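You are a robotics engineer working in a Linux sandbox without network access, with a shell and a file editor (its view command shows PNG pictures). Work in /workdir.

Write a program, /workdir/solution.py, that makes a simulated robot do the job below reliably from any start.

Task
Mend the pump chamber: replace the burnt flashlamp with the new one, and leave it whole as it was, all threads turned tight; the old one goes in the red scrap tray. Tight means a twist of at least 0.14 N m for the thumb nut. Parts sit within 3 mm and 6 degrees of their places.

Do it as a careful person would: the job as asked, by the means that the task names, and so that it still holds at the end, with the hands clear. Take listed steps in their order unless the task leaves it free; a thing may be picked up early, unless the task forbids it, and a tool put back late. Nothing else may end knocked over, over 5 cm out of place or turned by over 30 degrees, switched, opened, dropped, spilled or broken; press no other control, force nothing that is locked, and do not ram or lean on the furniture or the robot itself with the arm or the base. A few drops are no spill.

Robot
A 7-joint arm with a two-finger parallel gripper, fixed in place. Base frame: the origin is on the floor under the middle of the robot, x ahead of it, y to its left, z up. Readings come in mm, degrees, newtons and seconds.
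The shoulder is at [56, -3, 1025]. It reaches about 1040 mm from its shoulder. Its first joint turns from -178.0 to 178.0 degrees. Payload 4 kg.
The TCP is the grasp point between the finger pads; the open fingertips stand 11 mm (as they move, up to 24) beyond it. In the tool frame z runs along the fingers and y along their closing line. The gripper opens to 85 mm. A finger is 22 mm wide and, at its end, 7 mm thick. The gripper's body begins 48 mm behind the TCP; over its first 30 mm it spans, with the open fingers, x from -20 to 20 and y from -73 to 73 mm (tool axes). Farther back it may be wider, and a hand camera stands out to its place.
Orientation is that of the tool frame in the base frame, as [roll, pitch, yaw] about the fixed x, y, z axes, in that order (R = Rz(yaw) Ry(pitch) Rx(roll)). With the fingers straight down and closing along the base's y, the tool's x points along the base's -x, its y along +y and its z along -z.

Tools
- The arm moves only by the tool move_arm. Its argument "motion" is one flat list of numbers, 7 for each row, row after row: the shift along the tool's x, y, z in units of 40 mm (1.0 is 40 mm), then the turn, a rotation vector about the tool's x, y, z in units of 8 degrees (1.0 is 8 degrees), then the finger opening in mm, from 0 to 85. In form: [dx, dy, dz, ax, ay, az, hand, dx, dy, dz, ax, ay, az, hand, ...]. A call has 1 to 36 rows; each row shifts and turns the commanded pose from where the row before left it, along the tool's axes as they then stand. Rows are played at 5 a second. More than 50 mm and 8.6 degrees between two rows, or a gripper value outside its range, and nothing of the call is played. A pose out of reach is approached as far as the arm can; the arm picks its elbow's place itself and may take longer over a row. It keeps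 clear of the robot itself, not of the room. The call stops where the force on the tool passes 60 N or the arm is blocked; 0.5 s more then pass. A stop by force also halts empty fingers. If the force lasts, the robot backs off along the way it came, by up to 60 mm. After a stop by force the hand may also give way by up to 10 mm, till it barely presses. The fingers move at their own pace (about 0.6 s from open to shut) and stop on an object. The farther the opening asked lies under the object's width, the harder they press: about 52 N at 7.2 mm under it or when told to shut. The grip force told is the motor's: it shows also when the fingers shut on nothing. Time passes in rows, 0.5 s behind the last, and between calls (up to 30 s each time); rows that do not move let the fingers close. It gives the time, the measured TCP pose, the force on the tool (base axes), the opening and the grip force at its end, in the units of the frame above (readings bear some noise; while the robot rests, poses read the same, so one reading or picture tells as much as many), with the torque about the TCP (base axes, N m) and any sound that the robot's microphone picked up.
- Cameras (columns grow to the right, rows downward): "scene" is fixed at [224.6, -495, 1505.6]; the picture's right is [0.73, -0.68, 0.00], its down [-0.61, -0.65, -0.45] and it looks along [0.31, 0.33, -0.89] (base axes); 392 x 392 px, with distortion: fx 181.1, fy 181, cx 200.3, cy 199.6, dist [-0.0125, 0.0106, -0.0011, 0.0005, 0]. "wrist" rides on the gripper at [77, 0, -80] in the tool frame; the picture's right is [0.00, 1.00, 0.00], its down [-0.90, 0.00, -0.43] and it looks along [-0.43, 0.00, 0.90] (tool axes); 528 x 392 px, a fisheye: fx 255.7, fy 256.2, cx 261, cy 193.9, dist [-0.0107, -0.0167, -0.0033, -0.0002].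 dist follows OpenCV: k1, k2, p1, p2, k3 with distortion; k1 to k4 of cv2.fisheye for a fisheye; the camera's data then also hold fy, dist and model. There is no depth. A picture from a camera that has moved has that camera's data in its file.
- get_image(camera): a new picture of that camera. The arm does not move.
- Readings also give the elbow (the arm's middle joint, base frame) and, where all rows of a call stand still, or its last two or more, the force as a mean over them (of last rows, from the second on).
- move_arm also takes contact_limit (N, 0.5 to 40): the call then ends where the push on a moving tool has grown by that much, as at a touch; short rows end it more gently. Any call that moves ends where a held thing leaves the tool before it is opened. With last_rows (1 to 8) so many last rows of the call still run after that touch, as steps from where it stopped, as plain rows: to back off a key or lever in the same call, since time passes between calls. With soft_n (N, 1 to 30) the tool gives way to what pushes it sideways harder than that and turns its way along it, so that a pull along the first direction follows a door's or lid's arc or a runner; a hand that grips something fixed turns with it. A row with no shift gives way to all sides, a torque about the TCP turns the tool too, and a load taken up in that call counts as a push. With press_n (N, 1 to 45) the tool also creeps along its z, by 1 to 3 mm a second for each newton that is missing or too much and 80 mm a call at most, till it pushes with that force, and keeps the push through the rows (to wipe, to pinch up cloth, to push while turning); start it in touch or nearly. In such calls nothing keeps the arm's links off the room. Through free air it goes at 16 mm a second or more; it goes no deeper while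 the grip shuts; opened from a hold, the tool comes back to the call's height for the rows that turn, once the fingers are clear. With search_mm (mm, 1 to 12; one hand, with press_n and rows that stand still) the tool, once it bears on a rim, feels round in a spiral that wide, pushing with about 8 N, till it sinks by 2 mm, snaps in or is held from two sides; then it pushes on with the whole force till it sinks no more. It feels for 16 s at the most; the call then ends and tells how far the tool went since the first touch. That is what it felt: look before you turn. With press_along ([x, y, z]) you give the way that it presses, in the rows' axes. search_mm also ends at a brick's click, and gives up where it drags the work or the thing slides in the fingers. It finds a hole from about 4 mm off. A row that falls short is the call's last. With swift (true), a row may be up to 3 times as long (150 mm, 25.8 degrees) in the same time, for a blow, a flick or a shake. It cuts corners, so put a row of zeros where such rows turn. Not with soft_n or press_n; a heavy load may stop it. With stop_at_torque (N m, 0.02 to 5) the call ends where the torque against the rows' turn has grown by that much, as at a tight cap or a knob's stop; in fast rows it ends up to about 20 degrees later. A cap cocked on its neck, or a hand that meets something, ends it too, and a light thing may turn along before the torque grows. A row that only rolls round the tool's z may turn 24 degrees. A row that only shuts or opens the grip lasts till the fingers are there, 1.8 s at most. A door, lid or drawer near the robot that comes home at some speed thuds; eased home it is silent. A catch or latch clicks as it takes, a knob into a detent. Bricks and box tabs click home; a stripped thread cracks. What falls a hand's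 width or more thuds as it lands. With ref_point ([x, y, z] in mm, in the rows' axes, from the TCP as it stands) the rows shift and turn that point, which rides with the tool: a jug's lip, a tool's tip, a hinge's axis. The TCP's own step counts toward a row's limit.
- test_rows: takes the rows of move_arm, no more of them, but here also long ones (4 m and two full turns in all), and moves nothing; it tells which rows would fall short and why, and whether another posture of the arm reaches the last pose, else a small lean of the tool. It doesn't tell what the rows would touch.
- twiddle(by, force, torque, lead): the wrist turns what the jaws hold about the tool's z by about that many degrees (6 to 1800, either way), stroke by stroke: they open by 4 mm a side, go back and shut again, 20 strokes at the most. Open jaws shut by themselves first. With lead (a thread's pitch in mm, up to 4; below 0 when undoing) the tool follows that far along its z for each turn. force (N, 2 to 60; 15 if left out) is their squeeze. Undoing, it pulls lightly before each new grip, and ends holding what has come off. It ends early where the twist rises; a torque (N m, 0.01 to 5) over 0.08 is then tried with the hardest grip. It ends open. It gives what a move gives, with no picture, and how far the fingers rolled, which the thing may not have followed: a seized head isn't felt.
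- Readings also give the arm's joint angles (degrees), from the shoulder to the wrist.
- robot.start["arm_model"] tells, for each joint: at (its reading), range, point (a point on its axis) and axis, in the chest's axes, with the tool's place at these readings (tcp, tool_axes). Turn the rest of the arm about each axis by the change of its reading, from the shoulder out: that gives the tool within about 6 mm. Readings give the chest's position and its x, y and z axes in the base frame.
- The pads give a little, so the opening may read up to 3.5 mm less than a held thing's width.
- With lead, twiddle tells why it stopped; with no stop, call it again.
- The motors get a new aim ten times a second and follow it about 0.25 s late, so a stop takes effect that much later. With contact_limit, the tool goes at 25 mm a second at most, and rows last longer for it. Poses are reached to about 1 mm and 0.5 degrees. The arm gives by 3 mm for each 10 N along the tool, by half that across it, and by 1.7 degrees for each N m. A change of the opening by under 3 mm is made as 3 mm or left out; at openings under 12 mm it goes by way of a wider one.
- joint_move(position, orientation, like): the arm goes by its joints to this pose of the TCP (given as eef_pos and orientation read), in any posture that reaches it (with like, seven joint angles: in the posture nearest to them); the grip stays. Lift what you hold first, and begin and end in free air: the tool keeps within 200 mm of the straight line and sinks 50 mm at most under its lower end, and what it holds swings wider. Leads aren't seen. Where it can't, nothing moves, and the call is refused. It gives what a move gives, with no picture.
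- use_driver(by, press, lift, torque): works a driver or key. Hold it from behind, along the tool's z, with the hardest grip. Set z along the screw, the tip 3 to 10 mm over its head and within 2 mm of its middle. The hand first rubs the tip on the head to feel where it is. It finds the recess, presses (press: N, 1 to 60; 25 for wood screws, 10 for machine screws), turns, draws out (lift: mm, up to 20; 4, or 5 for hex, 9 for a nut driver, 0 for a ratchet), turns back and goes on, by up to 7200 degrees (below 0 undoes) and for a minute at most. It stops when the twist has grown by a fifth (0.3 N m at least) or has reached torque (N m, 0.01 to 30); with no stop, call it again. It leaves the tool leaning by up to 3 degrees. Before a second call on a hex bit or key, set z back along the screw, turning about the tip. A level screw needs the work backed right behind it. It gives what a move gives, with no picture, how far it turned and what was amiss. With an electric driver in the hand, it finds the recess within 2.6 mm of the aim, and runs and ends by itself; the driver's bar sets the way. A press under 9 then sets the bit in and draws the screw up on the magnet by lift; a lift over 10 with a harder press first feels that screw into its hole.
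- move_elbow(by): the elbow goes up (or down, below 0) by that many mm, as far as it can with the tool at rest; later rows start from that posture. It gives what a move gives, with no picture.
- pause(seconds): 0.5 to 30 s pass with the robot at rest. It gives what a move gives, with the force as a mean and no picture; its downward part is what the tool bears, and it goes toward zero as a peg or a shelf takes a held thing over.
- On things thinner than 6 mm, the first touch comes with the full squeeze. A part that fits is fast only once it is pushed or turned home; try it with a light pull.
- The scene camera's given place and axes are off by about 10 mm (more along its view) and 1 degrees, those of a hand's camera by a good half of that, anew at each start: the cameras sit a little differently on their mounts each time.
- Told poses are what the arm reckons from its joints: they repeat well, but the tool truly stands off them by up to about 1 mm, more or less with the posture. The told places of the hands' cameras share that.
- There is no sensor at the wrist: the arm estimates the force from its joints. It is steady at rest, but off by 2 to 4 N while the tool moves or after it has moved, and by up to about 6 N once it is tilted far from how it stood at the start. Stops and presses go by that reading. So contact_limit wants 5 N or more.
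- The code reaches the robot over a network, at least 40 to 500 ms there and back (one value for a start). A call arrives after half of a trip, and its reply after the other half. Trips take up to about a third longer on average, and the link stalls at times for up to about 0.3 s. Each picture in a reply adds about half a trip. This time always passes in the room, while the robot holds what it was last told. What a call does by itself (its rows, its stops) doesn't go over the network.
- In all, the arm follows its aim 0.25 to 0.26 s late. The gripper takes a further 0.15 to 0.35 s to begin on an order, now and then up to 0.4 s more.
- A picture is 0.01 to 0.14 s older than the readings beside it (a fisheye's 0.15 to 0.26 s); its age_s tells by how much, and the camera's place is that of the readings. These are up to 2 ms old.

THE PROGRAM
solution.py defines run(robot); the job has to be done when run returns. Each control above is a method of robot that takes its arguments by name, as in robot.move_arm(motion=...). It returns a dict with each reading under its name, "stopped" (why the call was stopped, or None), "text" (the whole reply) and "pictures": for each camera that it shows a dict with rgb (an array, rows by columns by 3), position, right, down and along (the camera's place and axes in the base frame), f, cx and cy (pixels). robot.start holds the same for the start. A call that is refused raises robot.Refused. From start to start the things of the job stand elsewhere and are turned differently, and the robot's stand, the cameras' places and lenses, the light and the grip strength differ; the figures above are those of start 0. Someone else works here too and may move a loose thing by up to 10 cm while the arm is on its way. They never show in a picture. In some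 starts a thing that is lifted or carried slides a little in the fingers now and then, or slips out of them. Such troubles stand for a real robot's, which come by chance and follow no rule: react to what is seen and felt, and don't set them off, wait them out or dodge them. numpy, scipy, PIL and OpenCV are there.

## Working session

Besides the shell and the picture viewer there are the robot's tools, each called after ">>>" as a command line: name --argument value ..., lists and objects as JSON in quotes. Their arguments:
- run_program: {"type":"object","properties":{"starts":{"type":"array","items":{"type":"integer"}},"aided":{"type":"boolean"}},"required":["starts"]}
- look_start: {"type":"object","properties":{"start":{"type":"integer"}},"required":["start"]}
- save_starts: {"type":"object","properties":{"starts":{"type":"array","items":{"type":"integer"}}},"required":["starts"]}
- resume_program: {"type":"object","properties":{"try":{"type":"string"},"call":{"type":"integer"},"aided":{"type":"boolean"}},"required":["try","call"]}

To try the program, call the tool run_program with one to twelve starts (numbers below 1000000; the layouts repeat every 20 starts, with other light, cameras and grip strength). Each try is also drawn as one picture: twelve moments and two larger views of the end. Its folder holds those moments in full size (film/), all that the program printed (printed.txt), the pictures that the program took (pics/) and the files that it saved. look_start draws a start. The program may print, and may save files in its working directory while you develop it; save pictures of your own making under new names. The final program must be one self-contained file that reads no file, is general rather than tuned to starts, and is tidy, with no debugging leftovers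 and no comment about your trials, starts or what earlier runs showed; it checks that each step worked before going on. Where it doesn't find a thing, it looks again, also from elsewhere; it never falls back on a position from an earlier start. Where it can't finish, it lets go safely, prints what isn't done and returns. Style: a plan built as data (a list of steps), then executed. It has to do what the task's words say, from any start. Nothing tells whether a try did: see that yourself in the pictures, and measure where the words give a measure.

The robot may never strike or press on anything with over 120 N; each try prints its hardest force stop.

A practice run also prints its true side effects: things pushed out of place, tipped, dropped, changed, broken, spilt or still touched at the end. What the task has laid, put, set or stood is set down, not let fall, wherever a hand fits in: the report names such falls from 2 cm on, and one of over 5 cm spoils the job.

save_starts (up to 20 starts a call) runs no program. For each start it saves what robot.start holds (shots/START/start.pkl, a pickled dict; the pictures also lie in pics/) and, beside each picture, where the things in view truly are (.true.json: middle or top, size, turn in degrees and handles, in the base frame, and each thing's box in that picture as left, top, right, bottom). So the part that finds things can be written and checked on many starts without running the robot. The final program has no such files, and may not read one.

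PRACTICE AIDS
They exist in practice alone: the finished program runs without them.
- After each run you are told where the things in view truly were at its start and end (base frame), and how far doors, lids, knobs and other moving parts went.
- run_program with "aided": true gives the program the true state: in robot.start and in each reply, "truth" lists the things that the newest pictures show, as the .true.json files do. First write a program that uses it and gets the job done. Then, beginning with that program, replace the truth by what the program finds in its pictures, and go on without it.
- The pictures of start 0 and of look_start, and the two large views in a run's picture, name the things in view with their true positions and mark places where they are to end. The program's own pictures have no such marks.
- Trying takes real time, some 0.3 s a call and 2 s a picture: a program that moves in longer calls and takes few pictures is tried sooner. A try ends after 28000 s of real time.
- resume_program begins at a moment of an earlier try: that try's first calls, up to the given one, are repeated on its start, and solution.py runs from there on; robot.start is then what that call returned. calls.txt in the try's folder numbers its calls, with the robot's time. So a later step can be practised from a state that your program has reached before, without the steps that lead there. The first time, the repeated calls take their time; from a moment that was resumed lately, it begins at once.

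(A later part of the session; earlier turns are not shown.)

```bash
cd /workdir; sed -n 471,880p dev/job.py
```

```text
                way.insert(0, min(around, key=cost.__getitem__))
            best, most = (Pose(tool.p[start], tool.R), np.diff([shifts[at] for at in way], axis=0)), gain.max()
    return best


class Righting:
    """The cheapest series of grasps and places on the bench by which a part comes to stand upright and free."""

    def __init__(self, part, room, blocks, chamber):
        kind, grasps = part.kind, square_grasps(part.kind)
        self.part, self.room, self.ways = part, room, []    # each way to lie, with all the spots that are free for it
        spots = lattice([np.add(span, (25, -25)) for span in BENCH] + [(0, 0)], 17)[::2].reshape(-1, 3)
        spots = chamber.place(spots)
        for yaw, quarter in itertools.product((0, 30, 60), QUARTER_TURNS):
            lying = kind.laid_flat(Pose(chamber.p, yawed(chamber.yaw + yaw) @ quarter), room.floor)
            way = Pose(np.c_[spots[:, :2], np.full(len(spots), lying.p[2])], lying.R)
            body = chamber.local(way.p[:, None] + body_points(kind) @ way.R.T)[..., :2]
            on_bench = (np.abs(body - np.mean(BENCH, 1)) < np.ptp(BENCH, axis=1) / 2 + 5).all((1, 2))
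            free = on_bench & (least_gap([body_block(kind, way)], blocks) > 14)
            self.ways += [Pose(way.p[free], way.R)] * int(free.any())
        self.places = [Pose(position, way.R) for way in self.ways for position in way.p]
        efforts = np.array([self.efforts(grasp) for grasp in grasps])
        from_above = [grasp.pose.R[2, 2] < -0.99 and abs(grasp.pose.R[1, 1]) > 0.99 and abs(grasp.pose.p[0]) < 1
                      for grasp in grasps]
        self.to_go = np.where([place.tilt < 1 for place in self.places], efforts[from_above].min(0), np.inf)
        for _ in range(4):
            self.after_grasp = (efforts + self.to_go).min(1)
            self.to_go = np.minimum(self.to_go, (efforts + self.after_grasp[:, None]).min(0))

    def effort(self, grasp, pose):
        """How hard a grasp is to take or give up with the part in a pose (or in each of many places)."""
        tool = Pose(pose.p + pose.R @ grasp.pose.p, pose.R @ grasp.pose.R)
        camera_rise, slant, downward = tool.R[2] * [1, 1, -1]
        lever = np.linalg.norm((pose.R @ grasp.pose.place([0, 0, fingertip(grasp.width)]))[:2])
        if downward < -0.01 or camera_rise < -0.6 or abs(slant) > 0.72 or lever > 32:
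            return np.full(tool.p.shape[:-1], np.inf)
        effort = 2 - downward + 2 * abs(slant) + lever / 60 + grasp.risk + self.room.crowding(tool, grasp.opening)
        return np.where(comes_easily(tool), effort, np.inf)

    def efforts(self, grasp):
        return np.concatenate([self.effort(grasp, way) for way in self.ways])

    def first_grasp(self):
        """The grasp to begin with; the fingers open less wide if room is short."""
        part = self.part
        cost, grasp = min(((self.effort(grasp, part.pose) + part.doubt(grasp, part.pose) + after, grasp)
                           for wide, after in zip(square_grasps(part.kind), self.after_grasp)
                           for grasp in (wide, replace(wide, opening=wide.width + 8, risk=wide.risk + 0.8))),
                          key=lambda option: option[0])
        if np.isinf(cost):
            raise Trouble(f"the {part.name} lies where the hand cannot take it")
        return grasp

    def place_for(self, grasp):
        """Where and how to set down the part that is held by a grasp."""
        cost = self.efforts(grasp) + self.to_go
        cost += [np.linalg.norm(place.p - self.part.pose.p) / 500 for place in self.places]
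        if np.isinf(cost.min()):
            raise Trouble(f"there is no room to turn the {self.part.name} over")
        return self.places[cost.argmin()]


# ------------------------------------------------------------------------------------------------------- the job


class Job:
    def __init__(self, robot):
        self.arm = Arm(robot)
        self.parts = {name: Part(name, kind) for name, (kind, _) in PARTS.items()}
        self.chamber = self.tray = self.bench = None
        self.held = self.grasp = None       # the part in the fingers, and how it was taken
        self.in_hand = None                 # its pose in the tool's axes
        self.bad_spots = []
        self.lookouts = itertools.cycle(LOOKOUTS)
        self.rng = np.random.default_rng(0)

    # Getting about

    def raised_clear(self, way, points, relief):
        """The poses of a move, raised so that some points that ride with the tool pass over a relief."""
        straight = np.array([pose.p[2] for pose in way])
        needed = straight - [relief.headroom(pose.place(points)) for pose in way] + TRAVEL_GAP
        kept = [0, -1] if self.held else slice(None)
        needed[kept] = np.maximum(needed, straight)[kept]
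        rows_apart = np.abs(np.subtract.outer(range(len(way)), range(len(way))))
        heights = (needed - 25 * np.maximum(rows_apart - 1, 0)).max(1)
        return [within_reach(pose.raised(rise)) for pose, rise in zip(way, heights - straight)]

    def way_to(self, goal):
        """The poses of a move over all that stands between. A load goes the lowest way, so that it cannot fall far."""
        if not self.held:
            return self.raised_clear(self.arm.line_to(goal, 35), np.vstack([hand_points(85), hand_points(20)]),
                                     self.relief(15, None, TRAVEL_HEIGHT - TRAVEL_GAP))
        load, relief = self.in_hand.place(body_points(self.held.kind)), self.relief(15, self.held, self.held.kind.carry)
        ends = self.chamber.local([self.arm.tool.p, goal.p])
        detours = [()] + [self.chamber.place(ends * [1, 0, 1] + [0, lane, 0]) for lane in LANES]
        ways = [self.raised_clear(self.arm.line_to(goal, 15, via), np.vstack([hand_points(self.grasp.opening), load]),
                                  relief) for via in detours]
        return min(ways, key=lambda way: sum(1600 + (pose.place(load)[:, 2].min() - self.bench) ** 2 for pose in way))

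    def unwind(self):
        """Lifts the hand high and takes it to a plain posture, for when a joint has come near its end."""
        roll, *_ = roll_and_lean(self.arm.tool, 0)
        high = within_reach(Pose([*self.arm.tool.p[:2], self.bench + 280], hand_axes(roll)))
        self.arm.follow(self.arm.line_to(high, 20))
        if self.arm.tool.p[2] > self.bench + 200:
            self.arm.swing_to((SHOULDER + yawed(bearing(high.p)) @ [480, 0, high.p[2] - SHOULDER[2]]).tolist())

    def cross_to(self, goal):
        """Brings the tool over a pose, as low as the way there allows."""
        for tries in range(4):
            if tries == 2 or self.arm.twisted and not self.held:
                self.unwind()
            way = self.way_to(goal)
            if not self.arm.is_at(way[0]):
                self.arm.follow(self.arm.line_to(way[0], 15 if self.held else 35))
            if self.arm.is_at(way[0]):
                self.arm.follow([self.arm.tool] + way[1:])
                if self.arm.is_at(way[-1]):
                    return
        raise Trouble("a place is out of reach")

    def travel(self, goal, opening=None):
        """Takes the empty hand up, across and down to a pose; the fingers are set before the way down."""
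        tool = self.arm.tool
        if np.linalg.norm((goal.p - tool.p)[:2]) > 15 or np.linalg.norm(tool.step_to(goal)[3:]) > 10:
            self.cross_to(goal)
        if opening is not None and opening != self.arm.opening:
            self.arm.set_fingers(opening)
        if not self.arm.is_at(goal):
            self.arm.go(goal)

    def tool_for(self, pose, height=0):
        """The tool pose that puts the held part so far over a pose."""
        return (pose @ self.in_hand.inverse()).raised(height)

    # Looking

    def look_from(self, tool):
        """Takes a picture from a tool pose, or from as much higher as there is room."""
        room = self.relief(25, self.held).headroom(within_reach(tool).place(hand_points(85)))
        tool = within_reach(tool.raised(max(20 - room, 0)))
        if self.held:
            self.cross_to(tool)
        else:
            self.travel(tool, 85)
        return self.arm.look()

    def view_from_above(self, place, height):
        distance = np.clip(np.hypot(*(place - SHOULDER)[:2]) - 60, 250, None)
        position = SHOULDER * [1, 1, 0] + yawed(bearing(place)) @ [distance, 0, self.bench + height]
        return self.look_from(Pose(position, hand_axes(180 + bearing(place), SURVEY_LEAN)))

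    def survey(self, centre, radius):
        """Yields pictures of the bench round a place, each from another side."""
        for side in ((0.4, 0, 0), (-0.4, 0, 0), (0, 0.5, 0), (0, -0.5, 0), (-0.9, 0, 0), (0.9, 0, 0)):
            yield self.view_from_above(centre + radius * self.chamber.R @ side, 130 + 0.4 * radius)

    def views_round(self, place):
        """Close pictures of a place from four sides."""
        rolls = [bearing(place) + roll for roll in (45, 135, 225, 315)]
        position = np.array([*place[:2], max(self.bench + 136, place[2] + 80)])
        return [self.look_from(Pose(position - 35 * yawed(roll)[:, 0], hand_axes(roll))) for roll in rolls]

    def settled(self, part, pose):
        """A seen pose, made exact if the part lies about flat on the bench, in the tray, in its seat or at its home."""
        level = self.bench + TRAY_FLOOR * self.over_tray(pose.p)
        for place in (part.seat, part.home):
            if place and np.linalg.norm(place.p - pose.p) < 12:
                level = place.p[2] - part.kind.size[2] / 2
        flat = part.kind.laid_flat(pose, level)
        step = pose.step_to(flat)
        return flat if np.linalg.norm(step[:3]) < 3.5 and np.linalg.norm(step[3:]) < 6 else pose

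    def over_tray(self, points):
        return (np.abs(self.tray.local(points)[..., :2]) < np.array(TRAY.size[:2]) / 2).all()

    def gone_from(self, shot, part):
        """How much of a part's top a shot should show, yet shows in another colour."""
        points = part.pose.place(0.8 * body_points(part.kind, 5))
        top = points[points[:, 2] > part.pose.p[2]]
        rays = top[:, None] + np.linspace(0.02, 0.6, 40)[:, None] * (shot.camera.p - top)[:, None]
        in_view = shot.shows(top) & (self.relief(0, part).headroom(rays) > 0)
        return np.mean(in_view & (part.kind.colour(shot.sample(shot.project(top)[None]))[0] < 0.3))

    def take_stock(self, shots, part):
        """Follows the parts that were set aside near one, as they may have been moved. Tells whether any is lost."""
        for other in self.parts.values():
            near = np.linalg.norm(other.pose.p - part.pose.p) < 120 + other.kind.size[0] / 2
            if near and not (other is part or other.kind in LAMPS or other.in_chamber):
                pose, share = fit(shots, other.solids, other.pose, other.kind.level_sigma(other.pose, 5, 5))
                if share > SEEN:
                    other.pose = self.settled(other, pose)
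                elif share < 0.3 and np.mean([self.gone_from(shot, other) for shot in shots]) > 0.17:
                    other.lost = True
        return any(other.lost for other in self.parts.values())

    def find_level(self, kind, centre, radius, levels, strayed_from=()):
        """Seeks a lamp or the tray round centre from more and more sides. One that has strayed may lie aslant."""
        length, width, height = kind.size
        sigma, shots = kind.sigma(8, 8, 8, 6, 6, 8) if strayed_from else kind.sigma(8, 8, 0.5, 0, 0, 8), []
        for shot in self.survey(centre, radius):
            shots = shots[-1:] + [shot]
            if len(shots) > 1:
                guesses = seek(shots, (length, width, height / 5), kind.colour, centre, radius, levels)
                fits = [fit(shots, kind.solids, guess, sigma) for guess in (*guesses, *strayed_from)]
                poses = [pose for pose, share in fits if share > 0.5]
                if poses:
                    return max(poses, key=lambda pose: evidence(shots, kind.solids, pose))
        return None

    def guesses(self, part, shots, centre, radius):
        """Rough poses round centre at which the shots show a part's colour where no other part accounts for it."""
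        kind, span = part.kind, radius + np.linalg.norm(part.kind.size) / 2
        grid = lattice([centre[0] + [-span, span], centre[1] + [-span, span],
                        (self.bench, self.bench + max(130, kind.size[0] + 15))],
                       np.clip(span / 35, 2, min(kind.size) / 4.5))
        filled = carve(shots, kind.colour, grid)
        for other in self.parts.values():
            if other is not part and other.kind not in LAMPS:
                filled[(np.abs(other.pose.local(grid)) < np.array(other.kind.size) / 2 + 3).all(-1)] = 0
        return tumble(grid, filled, kind.fallen or kind.solids, self.rng)

    def identify(self, part, shots, place):
        """The pose, any way up, in which close shots show a part near a place; None if they show it in none."""
        kind, solids, size = part.kind, part.kind.fallen or part.kind.solids, np.array(part.kind.size)
        corners, tried, found = np.vstack([solid.points for solid in solids]), [], []

        def weigh(guess):
            if not any(kind.alike(guess, other) for other in tried):
                tried.append(guess)
                pose, share = fit(shots, solids, guess, kind.sigma(4, 4, 4, 10, 10, 10))
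                sunk = pose.place(corners)[:, 2].min() < self.bench - 2.5
                found.append((evidence(shots, solids, pose) * (0.3 if sunk else 0.9), share, pose))
                flat = kind.laid_flat(pose, self.bench)
                pose, share = fit(shots, solids, flat, kind.level_sigma(flat, 4, 8), (6, 3, 1.5))
                found.append((evidence(shots, solids, pose), share, pose))

        for guess in [part.pose] + self.guesses(part, shots, place, 20):
            if len(tried) < 9:
                weigh(guess)
        best = max(found, key=lambda entry: entry[0])[2]
        for quarter in QUARTER_TURNS:
            if np.abs(np.abs(quarter) @ size - size).max() < 15:
                weigh(Pose(best.p, best.R @ quarter))
        score, share, pose = max(found, key=lambda entry: entry[0])
        others = [other for other in self.parts.values() if other is not part and other.kind is kind]
        mistaken = any(np.linalg.norm(pose.p - other.pose.p) < 12 for other in others)
        return pose if share > SEEN and score > 50 and not mistaken else None

    def find_loose(self, part):
        """Seeks a part that may have fallen over, first where it was and then all over the bench."""
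        centre = part.pose.p
        near = self.views_round(centre)
        self.take_stock(near, part)
        for radius in (100, 300):
            shots, places = near if radius < 200 else list(itertools.islice(self.survey(centre, radius), 4)), []
            for guess in self.guesses(part, shots, centre, radius):
                if len(places) < 3 and all(np.linalg.norm(guess.p - p) > 15 + max(part.kind.size) / 2 for p in places):
                    places.append(guess.p)
                    close = near if np.linalg.norm((guess.p - centre)[:2]) < 30 else self.views_round(guess.p)
                    pose = self.identify(part, close, guess.p)
                    if pose:
                        return pose
        return None

    def search(self, part):
        """Finds a part anew that is not where or as it was."""
        kind = part.kind
        if kind in LAMPS:
            heights = np.arange(self.bench + kind.size[2] / 2, part.seat.p[2] + kind.entry + 8, 10)
            pose = (self.find_level(kind, part.pose.p, 140, heights, [part.pose])
                    or self.find_level(kind, part.pose.p, 300, heights, [part.pose]))
        else:
            pose = self.find_loose(part)
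        if not pose:
            raise Trouble(f"the {part.name} is nowhere to be seen")
        if kind.round_about == 2:
            across = pose.local(pose.p + (np.cross(UP, pose.R[:, 2]) if 10 < pose.tilt < 170 else part.seat.R[:, 1]))
            pose = pose.nudged([0, 0, 0, 0, 0, np.degrees(np.arctan2(-across[0], across[1]))])
        elif pose.R[:, 0] @ part.seat.R[:, 0] < 0:
            pose = pose.nudged([0, 0, 0, 0, 0, 180])
        part.pose, part.lost = self.settled(part, pose), False

    def confirm(self, part, reaches=(8, 4, 2, 1.5)):
        """Takes a picture, tells whether the part is about where it is thought to be, and refines that place.

        Less of it has to show if it was doubted before and then found again.
        """
        pose, share = fit([self.arm.look()], part.solids, part.pose, part.kind.level_sigma(part.pose, 4, 3), reaches)
        there = share > SEEN - 0.06 * len(part.misses[:3]) and np.linalg.norm(pose.p - part.pose.p) < 10
        if there:
            part.pose = pose
        return there

    def check_load(self):
        """Makes sure that the part is still held, and follows it if it has slid in the fingers."""
        kind = self.held.kind
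        if self.arm.width < self.grasp.squeeze + 2:
            raise Dropped("it is no longer in the fingers")
        expected = self.arm.tool @ self.in_hand
        slack = (1.5, 0.1, 0.4, 0, 0.3, 0) if kind in LAMPS else (1 if self.grasp.plain else 3, 0.1, 3, 0, 3, 0)
        sigma = kind.sigma(*(np.reshape(slack, (2, 3)) @ np.abs(self.in_hand.R).round(1)).ravel())
        pose, share = fit([self.arm.look()], self.held.solids, expected, sigma, (12, 6, 3, 1.5))
        slide = expected.step_to(pose)
        if share > SEEN and (np.linalg.norm(slide[:3]) > 1.2 or np.linalg.norm(slide[3:]) > 2):
            self.in_hand = self.arm.tool.inverse() @ pose

    def is_seated(self, part, slack=2.0):
        """Looks whether a part lies in its seat, a lamp from both ends; if it seems not to, from further along too."""
        kind, lamp, shots = part.kind, part.kind in LAMPS, []
        sigma = kind.sigma(1, 1, 2, 0, 1, 1) if lamp else kind.sigma(0.7, 1, 3, 2, 2, 1)
        ends = np.outer([1, -1], [kind.size[0] / 2 * lamp, 0, 0])
        for along, roll in [(0, 0)] + [(0, 180)] * lamp + [(45, 0)]:
            self.travel(within_reach(part.seat @ Pose([along, 0, kind.grip + 50], hand_axes(roll))))
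            shots.append(self.arm.look())
            pose, share = fit(shots, kind.solids, part.seat, sigma)
            off = part.seat.local(pose.place(ends)) - ends
            in_place = max(off.max(), (off * [-1, -1, -0.5]).max()) < slack
            if len(shots) > lamp and share > 0.35 and in_place and pose.tilt < 3:
                part.pose = part.seat
                return True
        return False

    # Room

    def obstacles(self, without=None):
        groups = (self.chamber, FIXTURES), (self.tray, TRAY_WALLS), (self.parts["new lamp"].home, LAMP_REST)
        blocks = [Block(pose @ Pose([x, y, 0]), length, width, BENCH_LEVEL, top)
                  for pose, group in groups if pose for x, y, length, width, top in group]
        return blocks + [body_block(part.kind, part.pose) for part in self.parts.values() if part is not without]

    def relief(self, margin, without=None, floor=0):
        return Relief(self.obstacles(without), margin, self.chamber.p, self.bench + floor)

    def room(self, part):
        return Room(self.obstacles(part), self.chamber.p, self.bench)

    def off_limits(self):
        """Where nothing is to be set down."""
        return self.bad_spots + [body_block(TRAY, self.tray), Block(self.parts["new lamp"].home, 172, 52, -30)]

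    def righting(self, part):
        return Righting(part, self.room(part), self.obstacles(part) + self.off_limits(), self.chamber)

    def free_spot(self, part):
        """The nearest place on the bench where a part and the hand round it are well clear of everything, if any."""
        kind, lamp, cover = part.kind, self.parts["new lamp"], self.parts["cover"]
        length, width, height = kind.size
        (x0, x1), (y0, y1) = STORE
        x, y = (v.ravel() for v in np.meshgrid(np.arange(x0 + length / 2, x1 - length / 2, 3.0),
                                               np.arange(y1 - width / 2, y0 + width / 2, -3.0)))
        spots = Pose(self.chamber.place(np.c_[x, y, np.full(len(x), BENCH_LEVEL + height / 2)]), self.chamber.R)
        standing = self.obstacles(part)
        wanted = self.off_limits() + hand_blocks(NEW_LAMP, lamp.pose) + hand_blocks(OLD_LAMP, self.tray)
        room = self.free_spot(cover) if kind is NUT and cover.in_chamber else None
        if room:
            wanted += [body_block(COVER, room), sight_block(COVER, room)] + hand_blocks(COVER, room)
        gap = np.minimum(least_gap(hand_blocks(kind, spots) + [sight_block(kind, spots)], standing),
                         least_gap([body_block(kind, spots)], standing + wanted) - 5)
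        stretch = overreach(Pose(spots.p + [0, 0, kind.grip + 50], DOWN))
        if kind is COVER:
            cost = np.hypot(0.3 * x, y1 - y)
        else:
            along = -170 if kind is NUT else self.chamber.local(part.seat.p)[0]
            cost = np.hypot(0.8 * (x - along), y) + 2 * np.maximum(np.maximum(x - x1, y - y1) + 45, 0)
        cost += 10 * np.maximum(12 - gap, 0) + np.maximum(stretch + 80, 0) + 1e5 * ((gap < 2) | (stretch > 0))
        return Pose(spots.p[cost.argmin()], spots.R) if cost.min() < 1e5 else None

    # Picking up

    def ways_round(self, kind, pose):
        """A lamp's pose turned, the least first, so that the hand over it is within reach and the range of its roll."""
        if not 20 < (pose.yaw - bearing(pose.p)) % 360 <= 200:
            pose = pose.nudged([0, 0, 0, 0, 0, 180])
        leaned = [pose.nudged([0, 0, 0, lean, 0, 0]) for lean in sorted(range(-30, 31, 2), key=abs)]
        return [way for way in leaned if overreach((way @ kind.plain_grasp().pose).raised(45)) < 0] or [pose]

    def choose_grasp(self, part):
        """The plain grasp if the part stands upright with room for the hand, else the first of those that right it."""
        kind, room = part.kind, self.room(part)

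        def cost(pose, grasp):
            return room.crowding(pose @ grasp.pose, grasp.opening) + grasp.risk + part.doubt(grasp, pose)

        if kind in LAMPS:
            ways = self.ways_round(kind, part.pose)
            grasps = [replace(kind.plain_grasp(along=along), opening=opening)
                      for along in (0, 18, -18, 36, -36) for opening in (kind.opening, 19)]
            part.pose, grasp = (ways[0], grasps[0]) if part.in_chamber else min(
                itertools.product(ways, grasps), key=lambda option: cost(*option) + option[0].tilt / 15)
            return grasp
        if part.in_chamber:
            return kind.plain_grasp()
        for angle in (0, 45, -45, 90, 135, 180) if kind is NUT else (0, 180):
            in_range = 15 < (part.pose.yaw + angle - bearing(part.pose.p)) % 360 < 345
            if part.pose.tilt < 4 and in_range and cost(part.pose, kind.plain_grasp(angle)) < Room.BLOCKED:
                if kind is NUT:
                    part.pose, angle = part.pose.nudged([0, 0, 0, 0, 0, angle]), 0
                return kind.plain_grasp(angle)
        return self.righting(part).first_grasp()

    def slide_free(self, part):
        """Slides a part along the bench under the shut fingertips. Tells whether there was more room to be had."""
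        lying = body_block(part.kind, part.pose).low < self.bench + 3
        slide = lying and best_slide(part, self.room(part), self.obstacles(part), self.chamber)
        if not slide:
            return False
        tool, shifts = slide
        self.travel(tool.raised(25), 0)
```

```bash
cd /workdir; sed -n 881,1225p dev/job.py; cat dev/probe.py dev/inject.py dev/sm.sh
```

```text
        part.lost = True
        if self.arm.sink(self.arm.tool.p[2] - fingertip(0) - self.bench - 4, 6):
            self.arm.drag(shifts, 8)
        self.arm.go(Pose([*self.arm.tool.p[:2], tool.p[2] + 25], tool.R), step=10)
        return True

    def approach(self, part, grasp):
        """Brings the open fingers round a part, looking at it on the way. Tells whether it is between them."""
        def backed_off(distance):
            return part.pose @ grasp.pose @ Pose([0, 0, -distance])

        def there():
            return self.confirm(part) or part.in_chamber and not (part.handled or part.misses)

        if not there():
            return False
        if not self.arm.go(backed_off(grasp.depth), step=5, contact_limit=9) and there():
            self.arm.go(backed_off(0), step=5, contact_limit=9)
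            self.confirm(part, (5, 2, 1.5))
            if np.linalg.norm(self.arm.tool.p - backed_off(0).p) < 3:
                return True
        self.arm.go(self.arm.tool @ Pose([0, 0, -grasp.depth]), step=10)
        return False

    def turn_nut(self, part, **arguments):
        """One spell of strokes on a nut on its stud. Gives why they stopped and how far the fingers rolled."""
        stopped = self.arm.call("twiddle", **arguments)
        rolled = re.search(r"fingers rolled: -?([\d.]+)", self.arm.reply["text"])
        if "nothing" in stopped:
            part.lost = True
            raise Trouble(f"the fingers have lost the {part.name}")
        if "no room" in stopped:
            self.arm.set_fingers(part.kind.opening)
            self.arm.go(Pose([*part.seat.p[:2], self.arm.tool.p[2]], part.seat.R @ DOWN))
        return stopped, float(rolled.group(1)) if rolled else 0.0

    def unscrew(self, part):
        force = 30
        for _ in range(8):
            stopped, _ = self.turn_nut(part, by=-1800, force=force, lead=-THREAD_PITCH)
            if "come off" in stopped:
                self.arm.opening = part.kind.squeeze
                return
            if stopped:
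                force = 60
        raise Trouble(f"the {part.name} does not come off")

    def pick_up(self, part, grasp):
        """Shuts the fingers on the part that is between them, frees it and lifts it a little."""
        kind, in_chamber = part.kind, part.in_chamber
        if not part.handled and part.home:
            part.home = kind.laid_flat(part.pose, part.pose.p[2] - kind.size[2] / 2)
        elif not part.handled and kind not in LAMPS and np.linalg.norm(part.pose.p - part.seat.p) < 3:
            part.seat.p[:2] = part.pose.p[:2]       # the seat as the camera sees it from the gripping pose
        part.handled = True
        if kind is NUT and in_chamber:
            self.unscrew(part)
            in_hand, sigma = grasp.pose.inverse(), (1, 0.5, 3, 0, 0, 0)
        else:
            self.arm.set_fingers(grasp.squeeze)
            in_hand = (self.arm.tool.inverse() @ part.pose).squared_to(np.array([0.0, 1.0, 0.0]))
            in_hand.p[1], sigma = 0, (1.5, 1, 0.2, 0, 0, 0.1)
        if not max(grasp.width - 4, grasp.squeeze + 2) < self.arm.width < grasp.width + 2.5:
            part.lost, part.misses = True, (*part.misses, self.arm.tool)
            self.arm.set_fingers(grasp.opening)
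            self.arm.go(self.arm.tool @ Pose([0, 0, -grasp.depth]), step=10)
            raise Trouble(f"the fingers did not close on the {part.name}")
        if grasp.plain:
            tool = self.arm.tool
            pose, share = fit([self.arm.look()], kind.solids, tool @ in_hand, kind.sigma(*sigma), (6, 3, 2, 1.5))
            in_hand = tool.inverse() @ pose if share > SEEN else in_hand
        self.held, self.grasp, self.in_hand, part.misses = part, grasp, in_hand, ()
        self.arm.go(self.arm.tool.raised(10 + in_chamber * kind.entry), step=6)

    def reach_for(self, part, look_round):
        """One try at taking a part, or else at getting it to where the hand has room round it."""
        for other in self.parts.values():
            if other.lost:
                self.search(other)
        grasp = self.choose_grasp(part)
        aim = part.pose @ grasp.pose
        cramped = self.room(part).crowding(aim, grasp.opening) > Room.CRAMPED or part.pose.tilt < 4 and not grasp.plain
        if cramped and self.slide_free(part):
            return
        self.travel(within_reach(aim @ Pose([0, 0, -grasp.depth - 35])), grasp.opening)
        if look_round and self.take_stock([self.arm.look()], part):
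            return
        if self.approach(part, grasp):
            self.pick_up(part, grasp)
        else:
            part.lost, part.misses = True, (*part.misses, aim)

    def fetch(self, part):
        """Takes a part in the plain grasp, wherever it is and however it lies, unless it is so held already."""
        for tries in range(10):
            if self.held is part and self.grasp.plain:
                return
            if self.held:
                self.set_aside()
            self.reach_for(part, look_round=tries == 0)
        raise Trouble(f"the fingers do not get round the {part.name}")

    # Setting down

    def lower_onto(self, pose):
        """Lowers the held part until it bears. Gives how far over the pose that is."""
        height = self.arm.tool.p[2] - self.tool_for(pose).p[2]
        if not self.arm.sink(height + 10, 6 if self.grasp.plain and self.held.kind is not COVER else 8):
            self.check_load()
            raise Trouble(f"nothing bears the {self.held.name} there")
        return self.arm.tool.p[2] - self.tool_for(pose).p[2]

    def let_go(self, opening=None):
        """Opens the fingers and draws them back off the part."""
        self.held.pose, self.held = self.arm.tool @ self.in_hand, None
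        self.arm.set_fingers(opening or self.grasp.opening)
        self.arm.go(self.arm.tool @ Pose([0, 0, -self.grasp.depth - 4]), step=10)

    def set_down(self, pose, opening=None):
        """Sets the held part down on a level place, unless something is in the way there."""
        part, slack = self.held, 7 if self.grasp.plain else 15
        self.cross_to(self.tool_for(pose))
        self.check_load()
        if self.arm.go(self.tool_for(pose, slack + 1), step=5, contact_limit=8) or self.lower_onto(pose) > slack:
            self.bad_spots.append(body_block(part.kind, pose))
            self.arm.go(self.arm.tool.raised(12), step=6)
            raise Trouble(f"something is in the way of the {part.name}")
        if part.kind in LAMPS and pose.tilt > 3:
            self.arm.go(self.arm.tool.raised(2))
        self.let_go(opening)
        part.pose = Pose([*part.pose.p[:2], pose.p[2]], part.pose.squared_to(UP).R)

    def set_aside(self):
        """Sets the held part down out of the way; one that had fallen over, a step nearer to standing upright."""
        part = self.held
        if not self.grasp.plain:
            self.set_down(self.righting(part).place_for(replace(self.grasp, pose=self.in_hand.inverse())))
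            part.lost = part.pose.p[2] < self.bench + 35    # seen afresh, unless it is too tall to look at from above
            return
        place = self.ways_round(part.kind, part.home)[0] if part.home else self.free_spot(part)
        if not place:
            raise Trouble(f"there is no room for the {part.name}")
        self.set_down(place)
        if not self.confirm(part):
            self.search(part)

    def insert(self, seat):
        """Lowers the held part into a seat; where it bears too early, lifts it and tries a little to the side."""
        part, kind = self.held, self.held.kind
        self.cross_to(self.tool_for(seat, kind.entry + 10))
        for nudge in NUDGES:
            self.check_load()
            aim = seat @ Pose(nudge)
            if not self.arm.go(self.tool_for(aim, kind.gate + 3), step=3, contact_limit=7):
                self.arm.line_up(self.tool_for(aim, kind.gate + 3))
                if self.lower_onto(aim) < kind.seated:
                    return
            height = self.arm.tool.p[2] - self.tool_for(seat).p[2]
            self.arm.go(self.arm.tool.raised(max(6, kind.gate + 5 - height)), step=5)
        self.arm.go(self.tool_for(seat, kind.entry + 15), step=6)
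        raise Trouble(f"the {part.name} does not go into its seat")

    def press_home(self, part, snaps):
        """Presses on a clip with the shut fingertips until it is heard to snap."""
        over = part.seat @ Pose([0, 0, part.kind.size[2] / 2 + fingertip(0) + 4], DOWN)
        self.arm.set_fingers(0)
        self.arm.go(over, step=5)
        for force in (20, 30, 40, 45):
            self.arm.play([np.zeros(6)] * 10, press_n=force)
            if self.arm.snaps > snaps:
                break
        self.arm.go(over.raised(15), step=5)
        if self.arm.snaps == snaps:
            raise Trouble(f"the {part.name} does not snap in")

    def screw_down(self, part):
        """Turns the held nut until it has stood the torque twice and goes no further, or else three times."""
        part.pose, self.held, stands = part.seat, None, 0
        for _ in range(10):
            stopped, rolled = self.turn_nut(part, by=1800, force=30, lead=THREAD_PITCH, torque=NUT_TORQUE)
            stands += "torque" in stopped or "too hard" in stopped
            if stands > 2 or stands > 1 and rolled < 30:
                break
        self.arm.set_fingers(part.kind.opening)
        self.arm.go(self.arm.tool.raised(35), step=10)
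        if stands < 2:
            part.lost = True
            raise Trouble(f"the {part.name} does not come tight")

    # The steps

    def spot_chamber(self):
        """A first, rough pose of the chamber, by the label on its cover, once two views agree on it."""
        seen = []
        for x, y in itertools.islice(self.lookouts, len(LOOKOUTS)):
            self.arm.swing_to([x, y, 1185])
            shots = [self.arm.look()]
            guesses = seek(shots, (85, 28, 24), YELLOW.mask, shots[0].camera.p, 300, range(880, 1020, 12))[:3]
            fits = [fit(shots, COVER.solids, guess, [10, 10, 20, 0, 0, 8], (10, 5, 3, 1.5)) for guess in guesses]
            poses = [pose for pose, share in fits if share > 0.35]
            for pose, other in itertools.product(poses, seen):
                if np.linalg.norm(pose.p - other.p) < 35:
                    return Pose((pose.p + other.p) / 2, pose.R @ yawed(180 * (pose.local(SHOULDER)[1] < 0))), shots
            seen += poses
        raise Trouble("the chamber is nowhere to be seen")

    def measure_chamber(self, _):
        """Finds the chamber, and from views all round it both its pose and the camera's seat on its mount."""
        self.arm.mount[:] = 0
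        (chamber, shots), sigma = self.spot_chamber(), [10, 10, 10, 0, 0, 3]
        for position, roll, lean in CALIBRATION_VIEWS + WORKING_VIEWS:
            self.arm.go(within_reach(chamber @ Pose(position, hand_axes(roll, lean))))
            shots.append(self.arm.look())
            chamber, share = fit(shots, SHUT_CHAMBER, chamber, sigma, (30, 20, 10, 6, 3, 1.5), calibrate=True)
            if share < np.interp(len(shots), [2, 8], [0.35, 0.6]):
                raise Trouble("the views of the chamber do not agree")
        chamber, _ = fit(shots[1:], SHUT_CHAMBER, chamber, sigma, (3, 2, 1.5), calibrate=True)
        self.chamber, _ = fit(shots[-len(WORKING_VIEWS):], SHUT_CHAMBER, chamber, [1, 1, 0, 0, 0, 0.3], (2, 1.5))
        self.bench = self.chamber.p[2] + BENCH_LEVEL
        for name, (_, seat) in PARTS.items():
            self.parts[name].pose = self.parts[name].seat = self.chamber @ Pose(seat)

    def find_on_bench(self, kind, levels, name):
        for centre in ((-190, 70, 0), (190, 70, 0), (-190, -200, 0)):
            pose = self.find_level(kind, self.chamber.place(centre), 300, levels)
            if pose:
                return pose
        raise Trouble(f"the {name} is nowhere to be seen")

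    def find_tray(self, _=None):
        self.tray = self.find_on_bench(TRAY, [self.bench + TRAY.size[2] / 2], "scrap tray")

    def find_new_lamp(self, part):
        part.pose = part.home = self.find_on_bench(NEW_LAMP, [self.bench + REST_HEIGHT + 6], part.name)

    def take_off(self, part):
        self.fetch(part)
        self.set_aside()

    def scrap(self, part):
        """Lays a lamp in the tray, wherever that stands by now."""
        self.fetch(part)
        for _ in range(3):
            bed = self.ways_round(part.kind, part.kind.laid_flat(self.tray, self.bench + TRAY_FLOOR))[0]
            self.cross_to(self.tool_for(bed, 35))
            pose, share = fit([self.arm.look()], TRAY.solids, self.tray, [5, 5, 0.5, 0, 0, 3], (12, 6, 3, 1.5))
            if share > 0.3 and np.linalg.norm(pose.p - self.tray.p) < 10:
                break
            self.find_tray()
        self.set_down(bed, opening=19)
        if not self.in_tray(part, self.confirm(part, (12, 6, 3, 1.5))):
            raise Trouble(f"the {part.name} is not in the tray")

    def in_tray(self, part, just_seen=False):
        if not just_seen:
            self.find_tray()
            self.search(part)
        ends = part.pose.place([[-77, 0, 0], [77, 0, 0]])
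        return self.over_tray(ends) and ends[:, 2].max() < self.bench + TRAY.size[2]

    def put_on(self, part):
        """Seats a part and makes it fast. After a failed try it is set aside and gripped afresh."""
        if self.held:
            self.set_aside()
        self.fetch(part)
        snaps = self.arm.snaps
        self.insert(part.seat.raised(THREAD_LENGTH * (part.kind is NUT)))
        if part.kind is NUT:
            self.screw_down(part)
        else:
            self.let_go()
        if part.kind is CLIP and self.is_seated(part, slack=3.5):
            self.press_home(part, snaps)
        elif not self.is_seated(part):
            part.lost = True
            raise Trouble(f"the {part.name} does not lie in its seat")

    def check_scrap(self, part):
        if self.held or not self.in_tray(part):
            self.scrap(part)

    def withdraw(self, _=None):
        self.view_from_above(self.chamber.place([0, 150, 0]), 250)

    # Carrying out a plan

    def attempt(self, action, part):
        """Does one step, afresh after trouble. Gives the last trouble if it never worked."""
        for _ in range(6):
            try:
                return action(self, part)
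            except Trouble as trouble:
                last = trouble
                if isinstance(trouble, Dropped) and self.held:
                    self.held.pose, self.held.lost = self.arm.tool @ self.in_hand, True
                    self.held = None
        return last

    def put_down_here(self, _):
        if self.held:
            self.arm.sink(self.arm.tool.p[2] - self.bench, 8)
            self.let_go()

    def give_up(self):
        """Sets down what is held and gets the hand clear."""
        if self.held:
            self.attempt(lambda job, _: job.held and job.set_aside(), None)
        if self.held:
            self.attempt(Job.put_down_here, None)
        if self.bench:
            self.attempt(Job.withdraw, None)


PLAN = [
    ("measure the chamber", Job.measure_chamber, None),
    ("find the scrap tray", Job.find_tray, None),
    ("find the {}", Job.find_new_lamp, "new lamp"),
    ("unscrew the {}", Job.take_off, "right nut"),
    ("unscrew the {}", Job.take_off, "left nut"),
    ("lift off the {}", Job.take_off, "cover"),
    ("lift off the {}", Job.take_off, "hood"),
    ("pull off the {}", Job.take_off, "left clip"),
    ("pull off the {}", Job.take_off, "right clip"),
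    ("lay the {} in the scrap tray", Job.scrap, "burnt lamp"),
    ("lay the {} in the chamber", Job.put_on, "new lamp"),
    ("snap on the {}", Job.put_on, "right clip"),
    ("snap on the {}", Job.put_on, "left clip"),
    ("put on the {}", Job.put_on, "hood"),
    ("put on the {}", Job.put_on, "cover"),
    ("screw the {} tight", Job.put_on, "left nut"),
    ("screw the {} tight", Job.put_on, "right nut"),
    ("see that the {} is still in the tray", Job.check_scrap, "burnt lamp"),
    ("take the hand away", Job.withdraw, None),
]


def run(robot):
    job = Job(robot)
    for index, (_, action, name) in enumerate(PLAN):
        trouble = job.attempt(action, job.parts.get(name))
        if trouble:
            job.give_up()
            print(f"Stopped, as {trouble}. Not done:", "; ".join(words.format(n) for words, _, n in PLAN[index:]))
            return
    print("The flashlamp is replaced, the chamber is whole and the burnt lamp lies in the scrap tray.")


# ======== dev instrumentation (never in the final program)
import pickle as _pk, sys as _sys, traceback as _tb
_LOG = open('log.txt', 'w')
def log(*a): print(*a, file=_LOG, flush=True)
def _f(v, n=1): return '[' + ' '.join('%.*f' % (n, x) for x in np.ravel(v)) + ']'
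def _who(skip=('call', 'play', 'look', '_call', '_look', 'follow', '_fit', '<listcomp>', '<lambda>', 'attempt', '_attempt', 'run', '_run', '<module>')):
    f = _sys._getframe(1); out = []
    while f and f.f_code.co_name != 'attempt':
        if f.f_code.co_name not in skip and not f.f_code.co_name.startswith('_'): out.append(f.f_code.co_name)
        f = f.f_back
    return '.'.join(out[::-1][-4:])
_S = {'n': 0, 'step': '', 'job': None, 'seen': set()}
_call0 = Arm.call
def _call(self, control, **kw):
    try: return _call0(self, control, **kw)
    finally:
        r = self.reply
        extra = [l[:160] for l in r['text'].split('\n') if not l.startswith(('clock','eef_pos','orientation','contact_force','torque:','grip_width','grasp_force','joint angles','elbow','chest','joints allow','mean force','stopped'))]
        log('   ', _who(), r['clock'], _f(r['eef_pos']), _f(r['orientation']), 'F', _f(r['contact_force'], 0), 'w', r['grip_width'], r['grasp_force'], (r['stopped'] or '')[:90], extra or '')
Arm.call = _call
def _look(self):
    rep = dict(self.robot.get_image(camera='wrist')); rep['arm'] = {k: v for k, v in self.reply.items() if k != 'pictures'}
    rep['mount'] = self.mount.copy(); j = _S['job']; _S['n'] += 1
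    if j.chamber: rep['chamber'] = (j.chamber.p, j.chamber.R)
    name = '%03d_%s_%s' % (_S['n'], _S['step'], _who().replace('.', '-'))
    _pk.dump(rep, open(name + '.pkl', 'wb')); log('  pic', name)
    for t in rep.get('truth', []):
        st = (t['name'], tuple(t.get('centre', t.get('top'))), t.get('yaw'), t.get('tilt'))
        if st not in _S['seen']: _S['seen'].add(st); log('        truth', st)
    sh = Shot(rep['pictures']['wrist'], self.mount, self.tool, self.width); sh.truth = rep.get('truth', [])
    return sh
Arm.look = _look
_fit0 = fit
def fit(shots, solids, guess, *a, **kw):
    pose, share = _fit0(shots, solids, guess, *a, **kw)
    log('  fit', _who(), 'share %.2f' % share, 'step', _f(guess.step_to(pose)), 'at', _f(pose.p), 'yaw %.1f' % pose.yaw, _f(shots[0].mount, 2) if kw.get('calibrate') else '')
    return pose, share
_lower0 = Job.lower_onto
def _lower(self, pose):
    h = _lower0(self, pose); e = pose.local((self.arm.tool @ self.in_hand).p); e2 = self.held.seat.local((self.arm.tool @ self.in_hand).p)
    log('  TOUCH', _S['step'], 'h %.1f' % h, 'off aim', _f(e[:2]), 'off seat', _f(e2[:2]) if abs(e2[:2]).max() < 9 else '-'); return h
Job.lower_onto = _lower
_attempt0 = Job.attempt
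def _attempt(self, action, part):
    _S['job'] = self; _S['step'] = action.__name__.strip('<>') + ('-' + part.name.replace(' ', '') if part else '')
    log('=== STEP', _S['step'])
    def _act(job, p):
        try: return action(job, p)
        except Trouble as t: log('!!! TROUBLE', _S['step'], t); _S['troubles'] = _S.get('troubles', 0) + 1; raise
    return _attempt0(self, _act, part)
Job.attempt = _attempt
_run0 = run
def run(robot):
    try: _run0(robot); log('END')
    except Exception: log('CRASH', _tb.format_exc()); raise


# ======== dev: deliberate drops (never in the final program)
_STEPS = ['take_off-rightnut', 'take_off-leftnut', 'take_off-cover', 'take_off-hood', 'take_off-leftclip', 'take_off-rightclip', 'scrap-burntlamp',
          'put_on-newlamp', 'put_on-rightclip', 'put_on-leftclip', 'put_on-hood', 'put_on-cover', 'put_on-leftnut', 'put_on-rightnut']
_I = {}
_follow0 = Arm.follow
def _follow(self, poses, **options):
    job = _S['job']
    if 'rng' not in _I:
        _I['rng'] = np.random.default_rng(int(self.robot.start['pictures']['wrist']['rgb'].astype(int).sum()) + SALT)
        _I['plan'] = set(_I['rng'].choice(_STEPS, DROPS, replace=False).tolist()); log('INJECT PLAN', _I['plan'])
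    if job.held and _S['step'] in _I['plan'] and _sys._getframe(1).f_code.co_name == 'cross_to' and np.linalg.norm((poses[-1].p - poses[0].p)[:2]) > 20:
        _I['plan'].discard(_S['step'])
        rows = [a.step_to(b) / [40, 40, 40, 8, 8, 8] for a, b in zip(poses, poses[1:])]
        k = int(_I['rng'].integers(0, len(rows) + 1)); wide = min(self.width + 9, 85)
        if k: self.play(rows[:k])
        squeeze, self.opening = self.opening, wide
        self.play((rows[k:k + 3] + [np.zeros(6)] * 3)[:4])
        self.set_fingers(squeeze); log('!!! INJECTED', _S['step'], 'row', k, 'of', len(rows), _f(self.tool.p))
        if self.width > squeeze + 2: return _follow0(self, self.line_to(poses[-1], 15), **options)
        raise Dropped('injected')
    return _follow0(self, poses, **options)
Arm.follow = _follow
#!/bin/bash
# summary of a run number
for d in /workdir/runs/$1_start*; do
  echo "## ${d##*/} $(grep -c '^  pic' $d/log.txt) pics; $(tail -1 $d/log.txt | cut -c1-60) $(cut -c1-70 $d/printed.txt | grep -v '^The flashlamp')"
  grep -E "TROUBLE|CRASH" $d/log.txt | cut -c13-110 | sed 's/ injected/*/' | uniq -c | sed 's/^ *1 //; s/^ *//' | tr '\n' '|'; echo
  grep -E "stopped" $d/log.txt | grep -vE "as much as was asked|left the tool" | cut -c1-220
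done
```

```bash
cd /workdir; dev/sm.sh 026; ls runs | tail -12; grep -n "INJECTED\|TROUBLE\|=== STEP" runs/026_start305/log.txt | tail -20
```

```text
## 026_start300 178 pics; END 
take_off-rightnut*|take_off-cover*|put_on-newlamp*|put_on-newlamp the new lamp does not lie in its seat|
## 026_start302 220 pics; END Stopped, as the left clip is nowhere to be seen. Not done: pull off th
take_off-cover it slipped out of the fingers|take_off-leftclip*|5 take_off-leftclip the left clip is nowhere to be seen|
## 026_start303 423 pics; END 
put_on-newlamp*|put_on-leftclip*|put_on-leftnut it slipped out of the fingers|put_on-rightnut*|2 put_on-rightnut the fingers do not get round the right nut|
## 026_start305 218 pics; END Stopped, as a place is out of reach. Not done: lay the new lamp in the
take_off-hood*|take_off-leftclip*|put_on-newlamp*|3 put_on-newlamp the fingers do not get round the new lamp|2 put_on-newlamp a place is out of reach|
## 026_start310 257 pics; END 
take_off-leftnut*|put_on-newlamp it slipped out of the fingers|put_on-rightclip*|put_on-leftclip*|put_on-rightnut it slipped out of the fingers|
## 026_start312 196 pics; END 
take_off-rightnut*|take_off-hood*|take_off-leftclip*|
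## 026_start315 172 pics; END 
take_off-cover it slipped out of the fingers|take_off-hood*|put_on-cover*|
## 026_start317 181 pics; END 
take_off-leftnut*|take_off-cover*|take_off-rightclip*|
023_start214
023_start215
024_start203
025_start203
026_start300
026_start302
026_start303
026_start305
026_start310
026_start312
026_start315
026_start317
85:=== STEP take_off-rightnut
118:=== STEP take_off-leftnut
149:=== STEP take_off-cover
182:=== STEP take_off-hood
203:!!! INJECTED take_off-hood row 9 of 11 [577.1 -62.3 981.9]
204:!!! TROUBLE take_off-hood injected
302:=== STEP take_off-leftclip
324:!!! INJECTED take_off-leftclip row 1 of 11 [601.6 4.8 992.6]
325:!!! TROUBLE take_off-leftclip injected
556:=== STEP take_off-rightclip
588:=== STEP scrap-burntlamp
628:=== STEP put_on-newlamp
650:!!! INJECTED put_on-newlamp row 23 of 27 [644.8 -59.6 999.9]
651:!!! TROUBLE put_on-newlamp injected
917:!!! TROUBLE put_on-newlamp the fingers do not get round the new lamp
1155:!!! TROUBLE put_on-newlamp the fingers do not get round the new lamp
1420:!!! TROUBLE put_on-newlamp the fingers do not get round the new lamp
1455:!!! TROUBLE put_on-newlamp a place is out of reach
1495:!!! TROUBLE put_on-newlamp a place is out of reach
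1496:=== STEP withdraw
```

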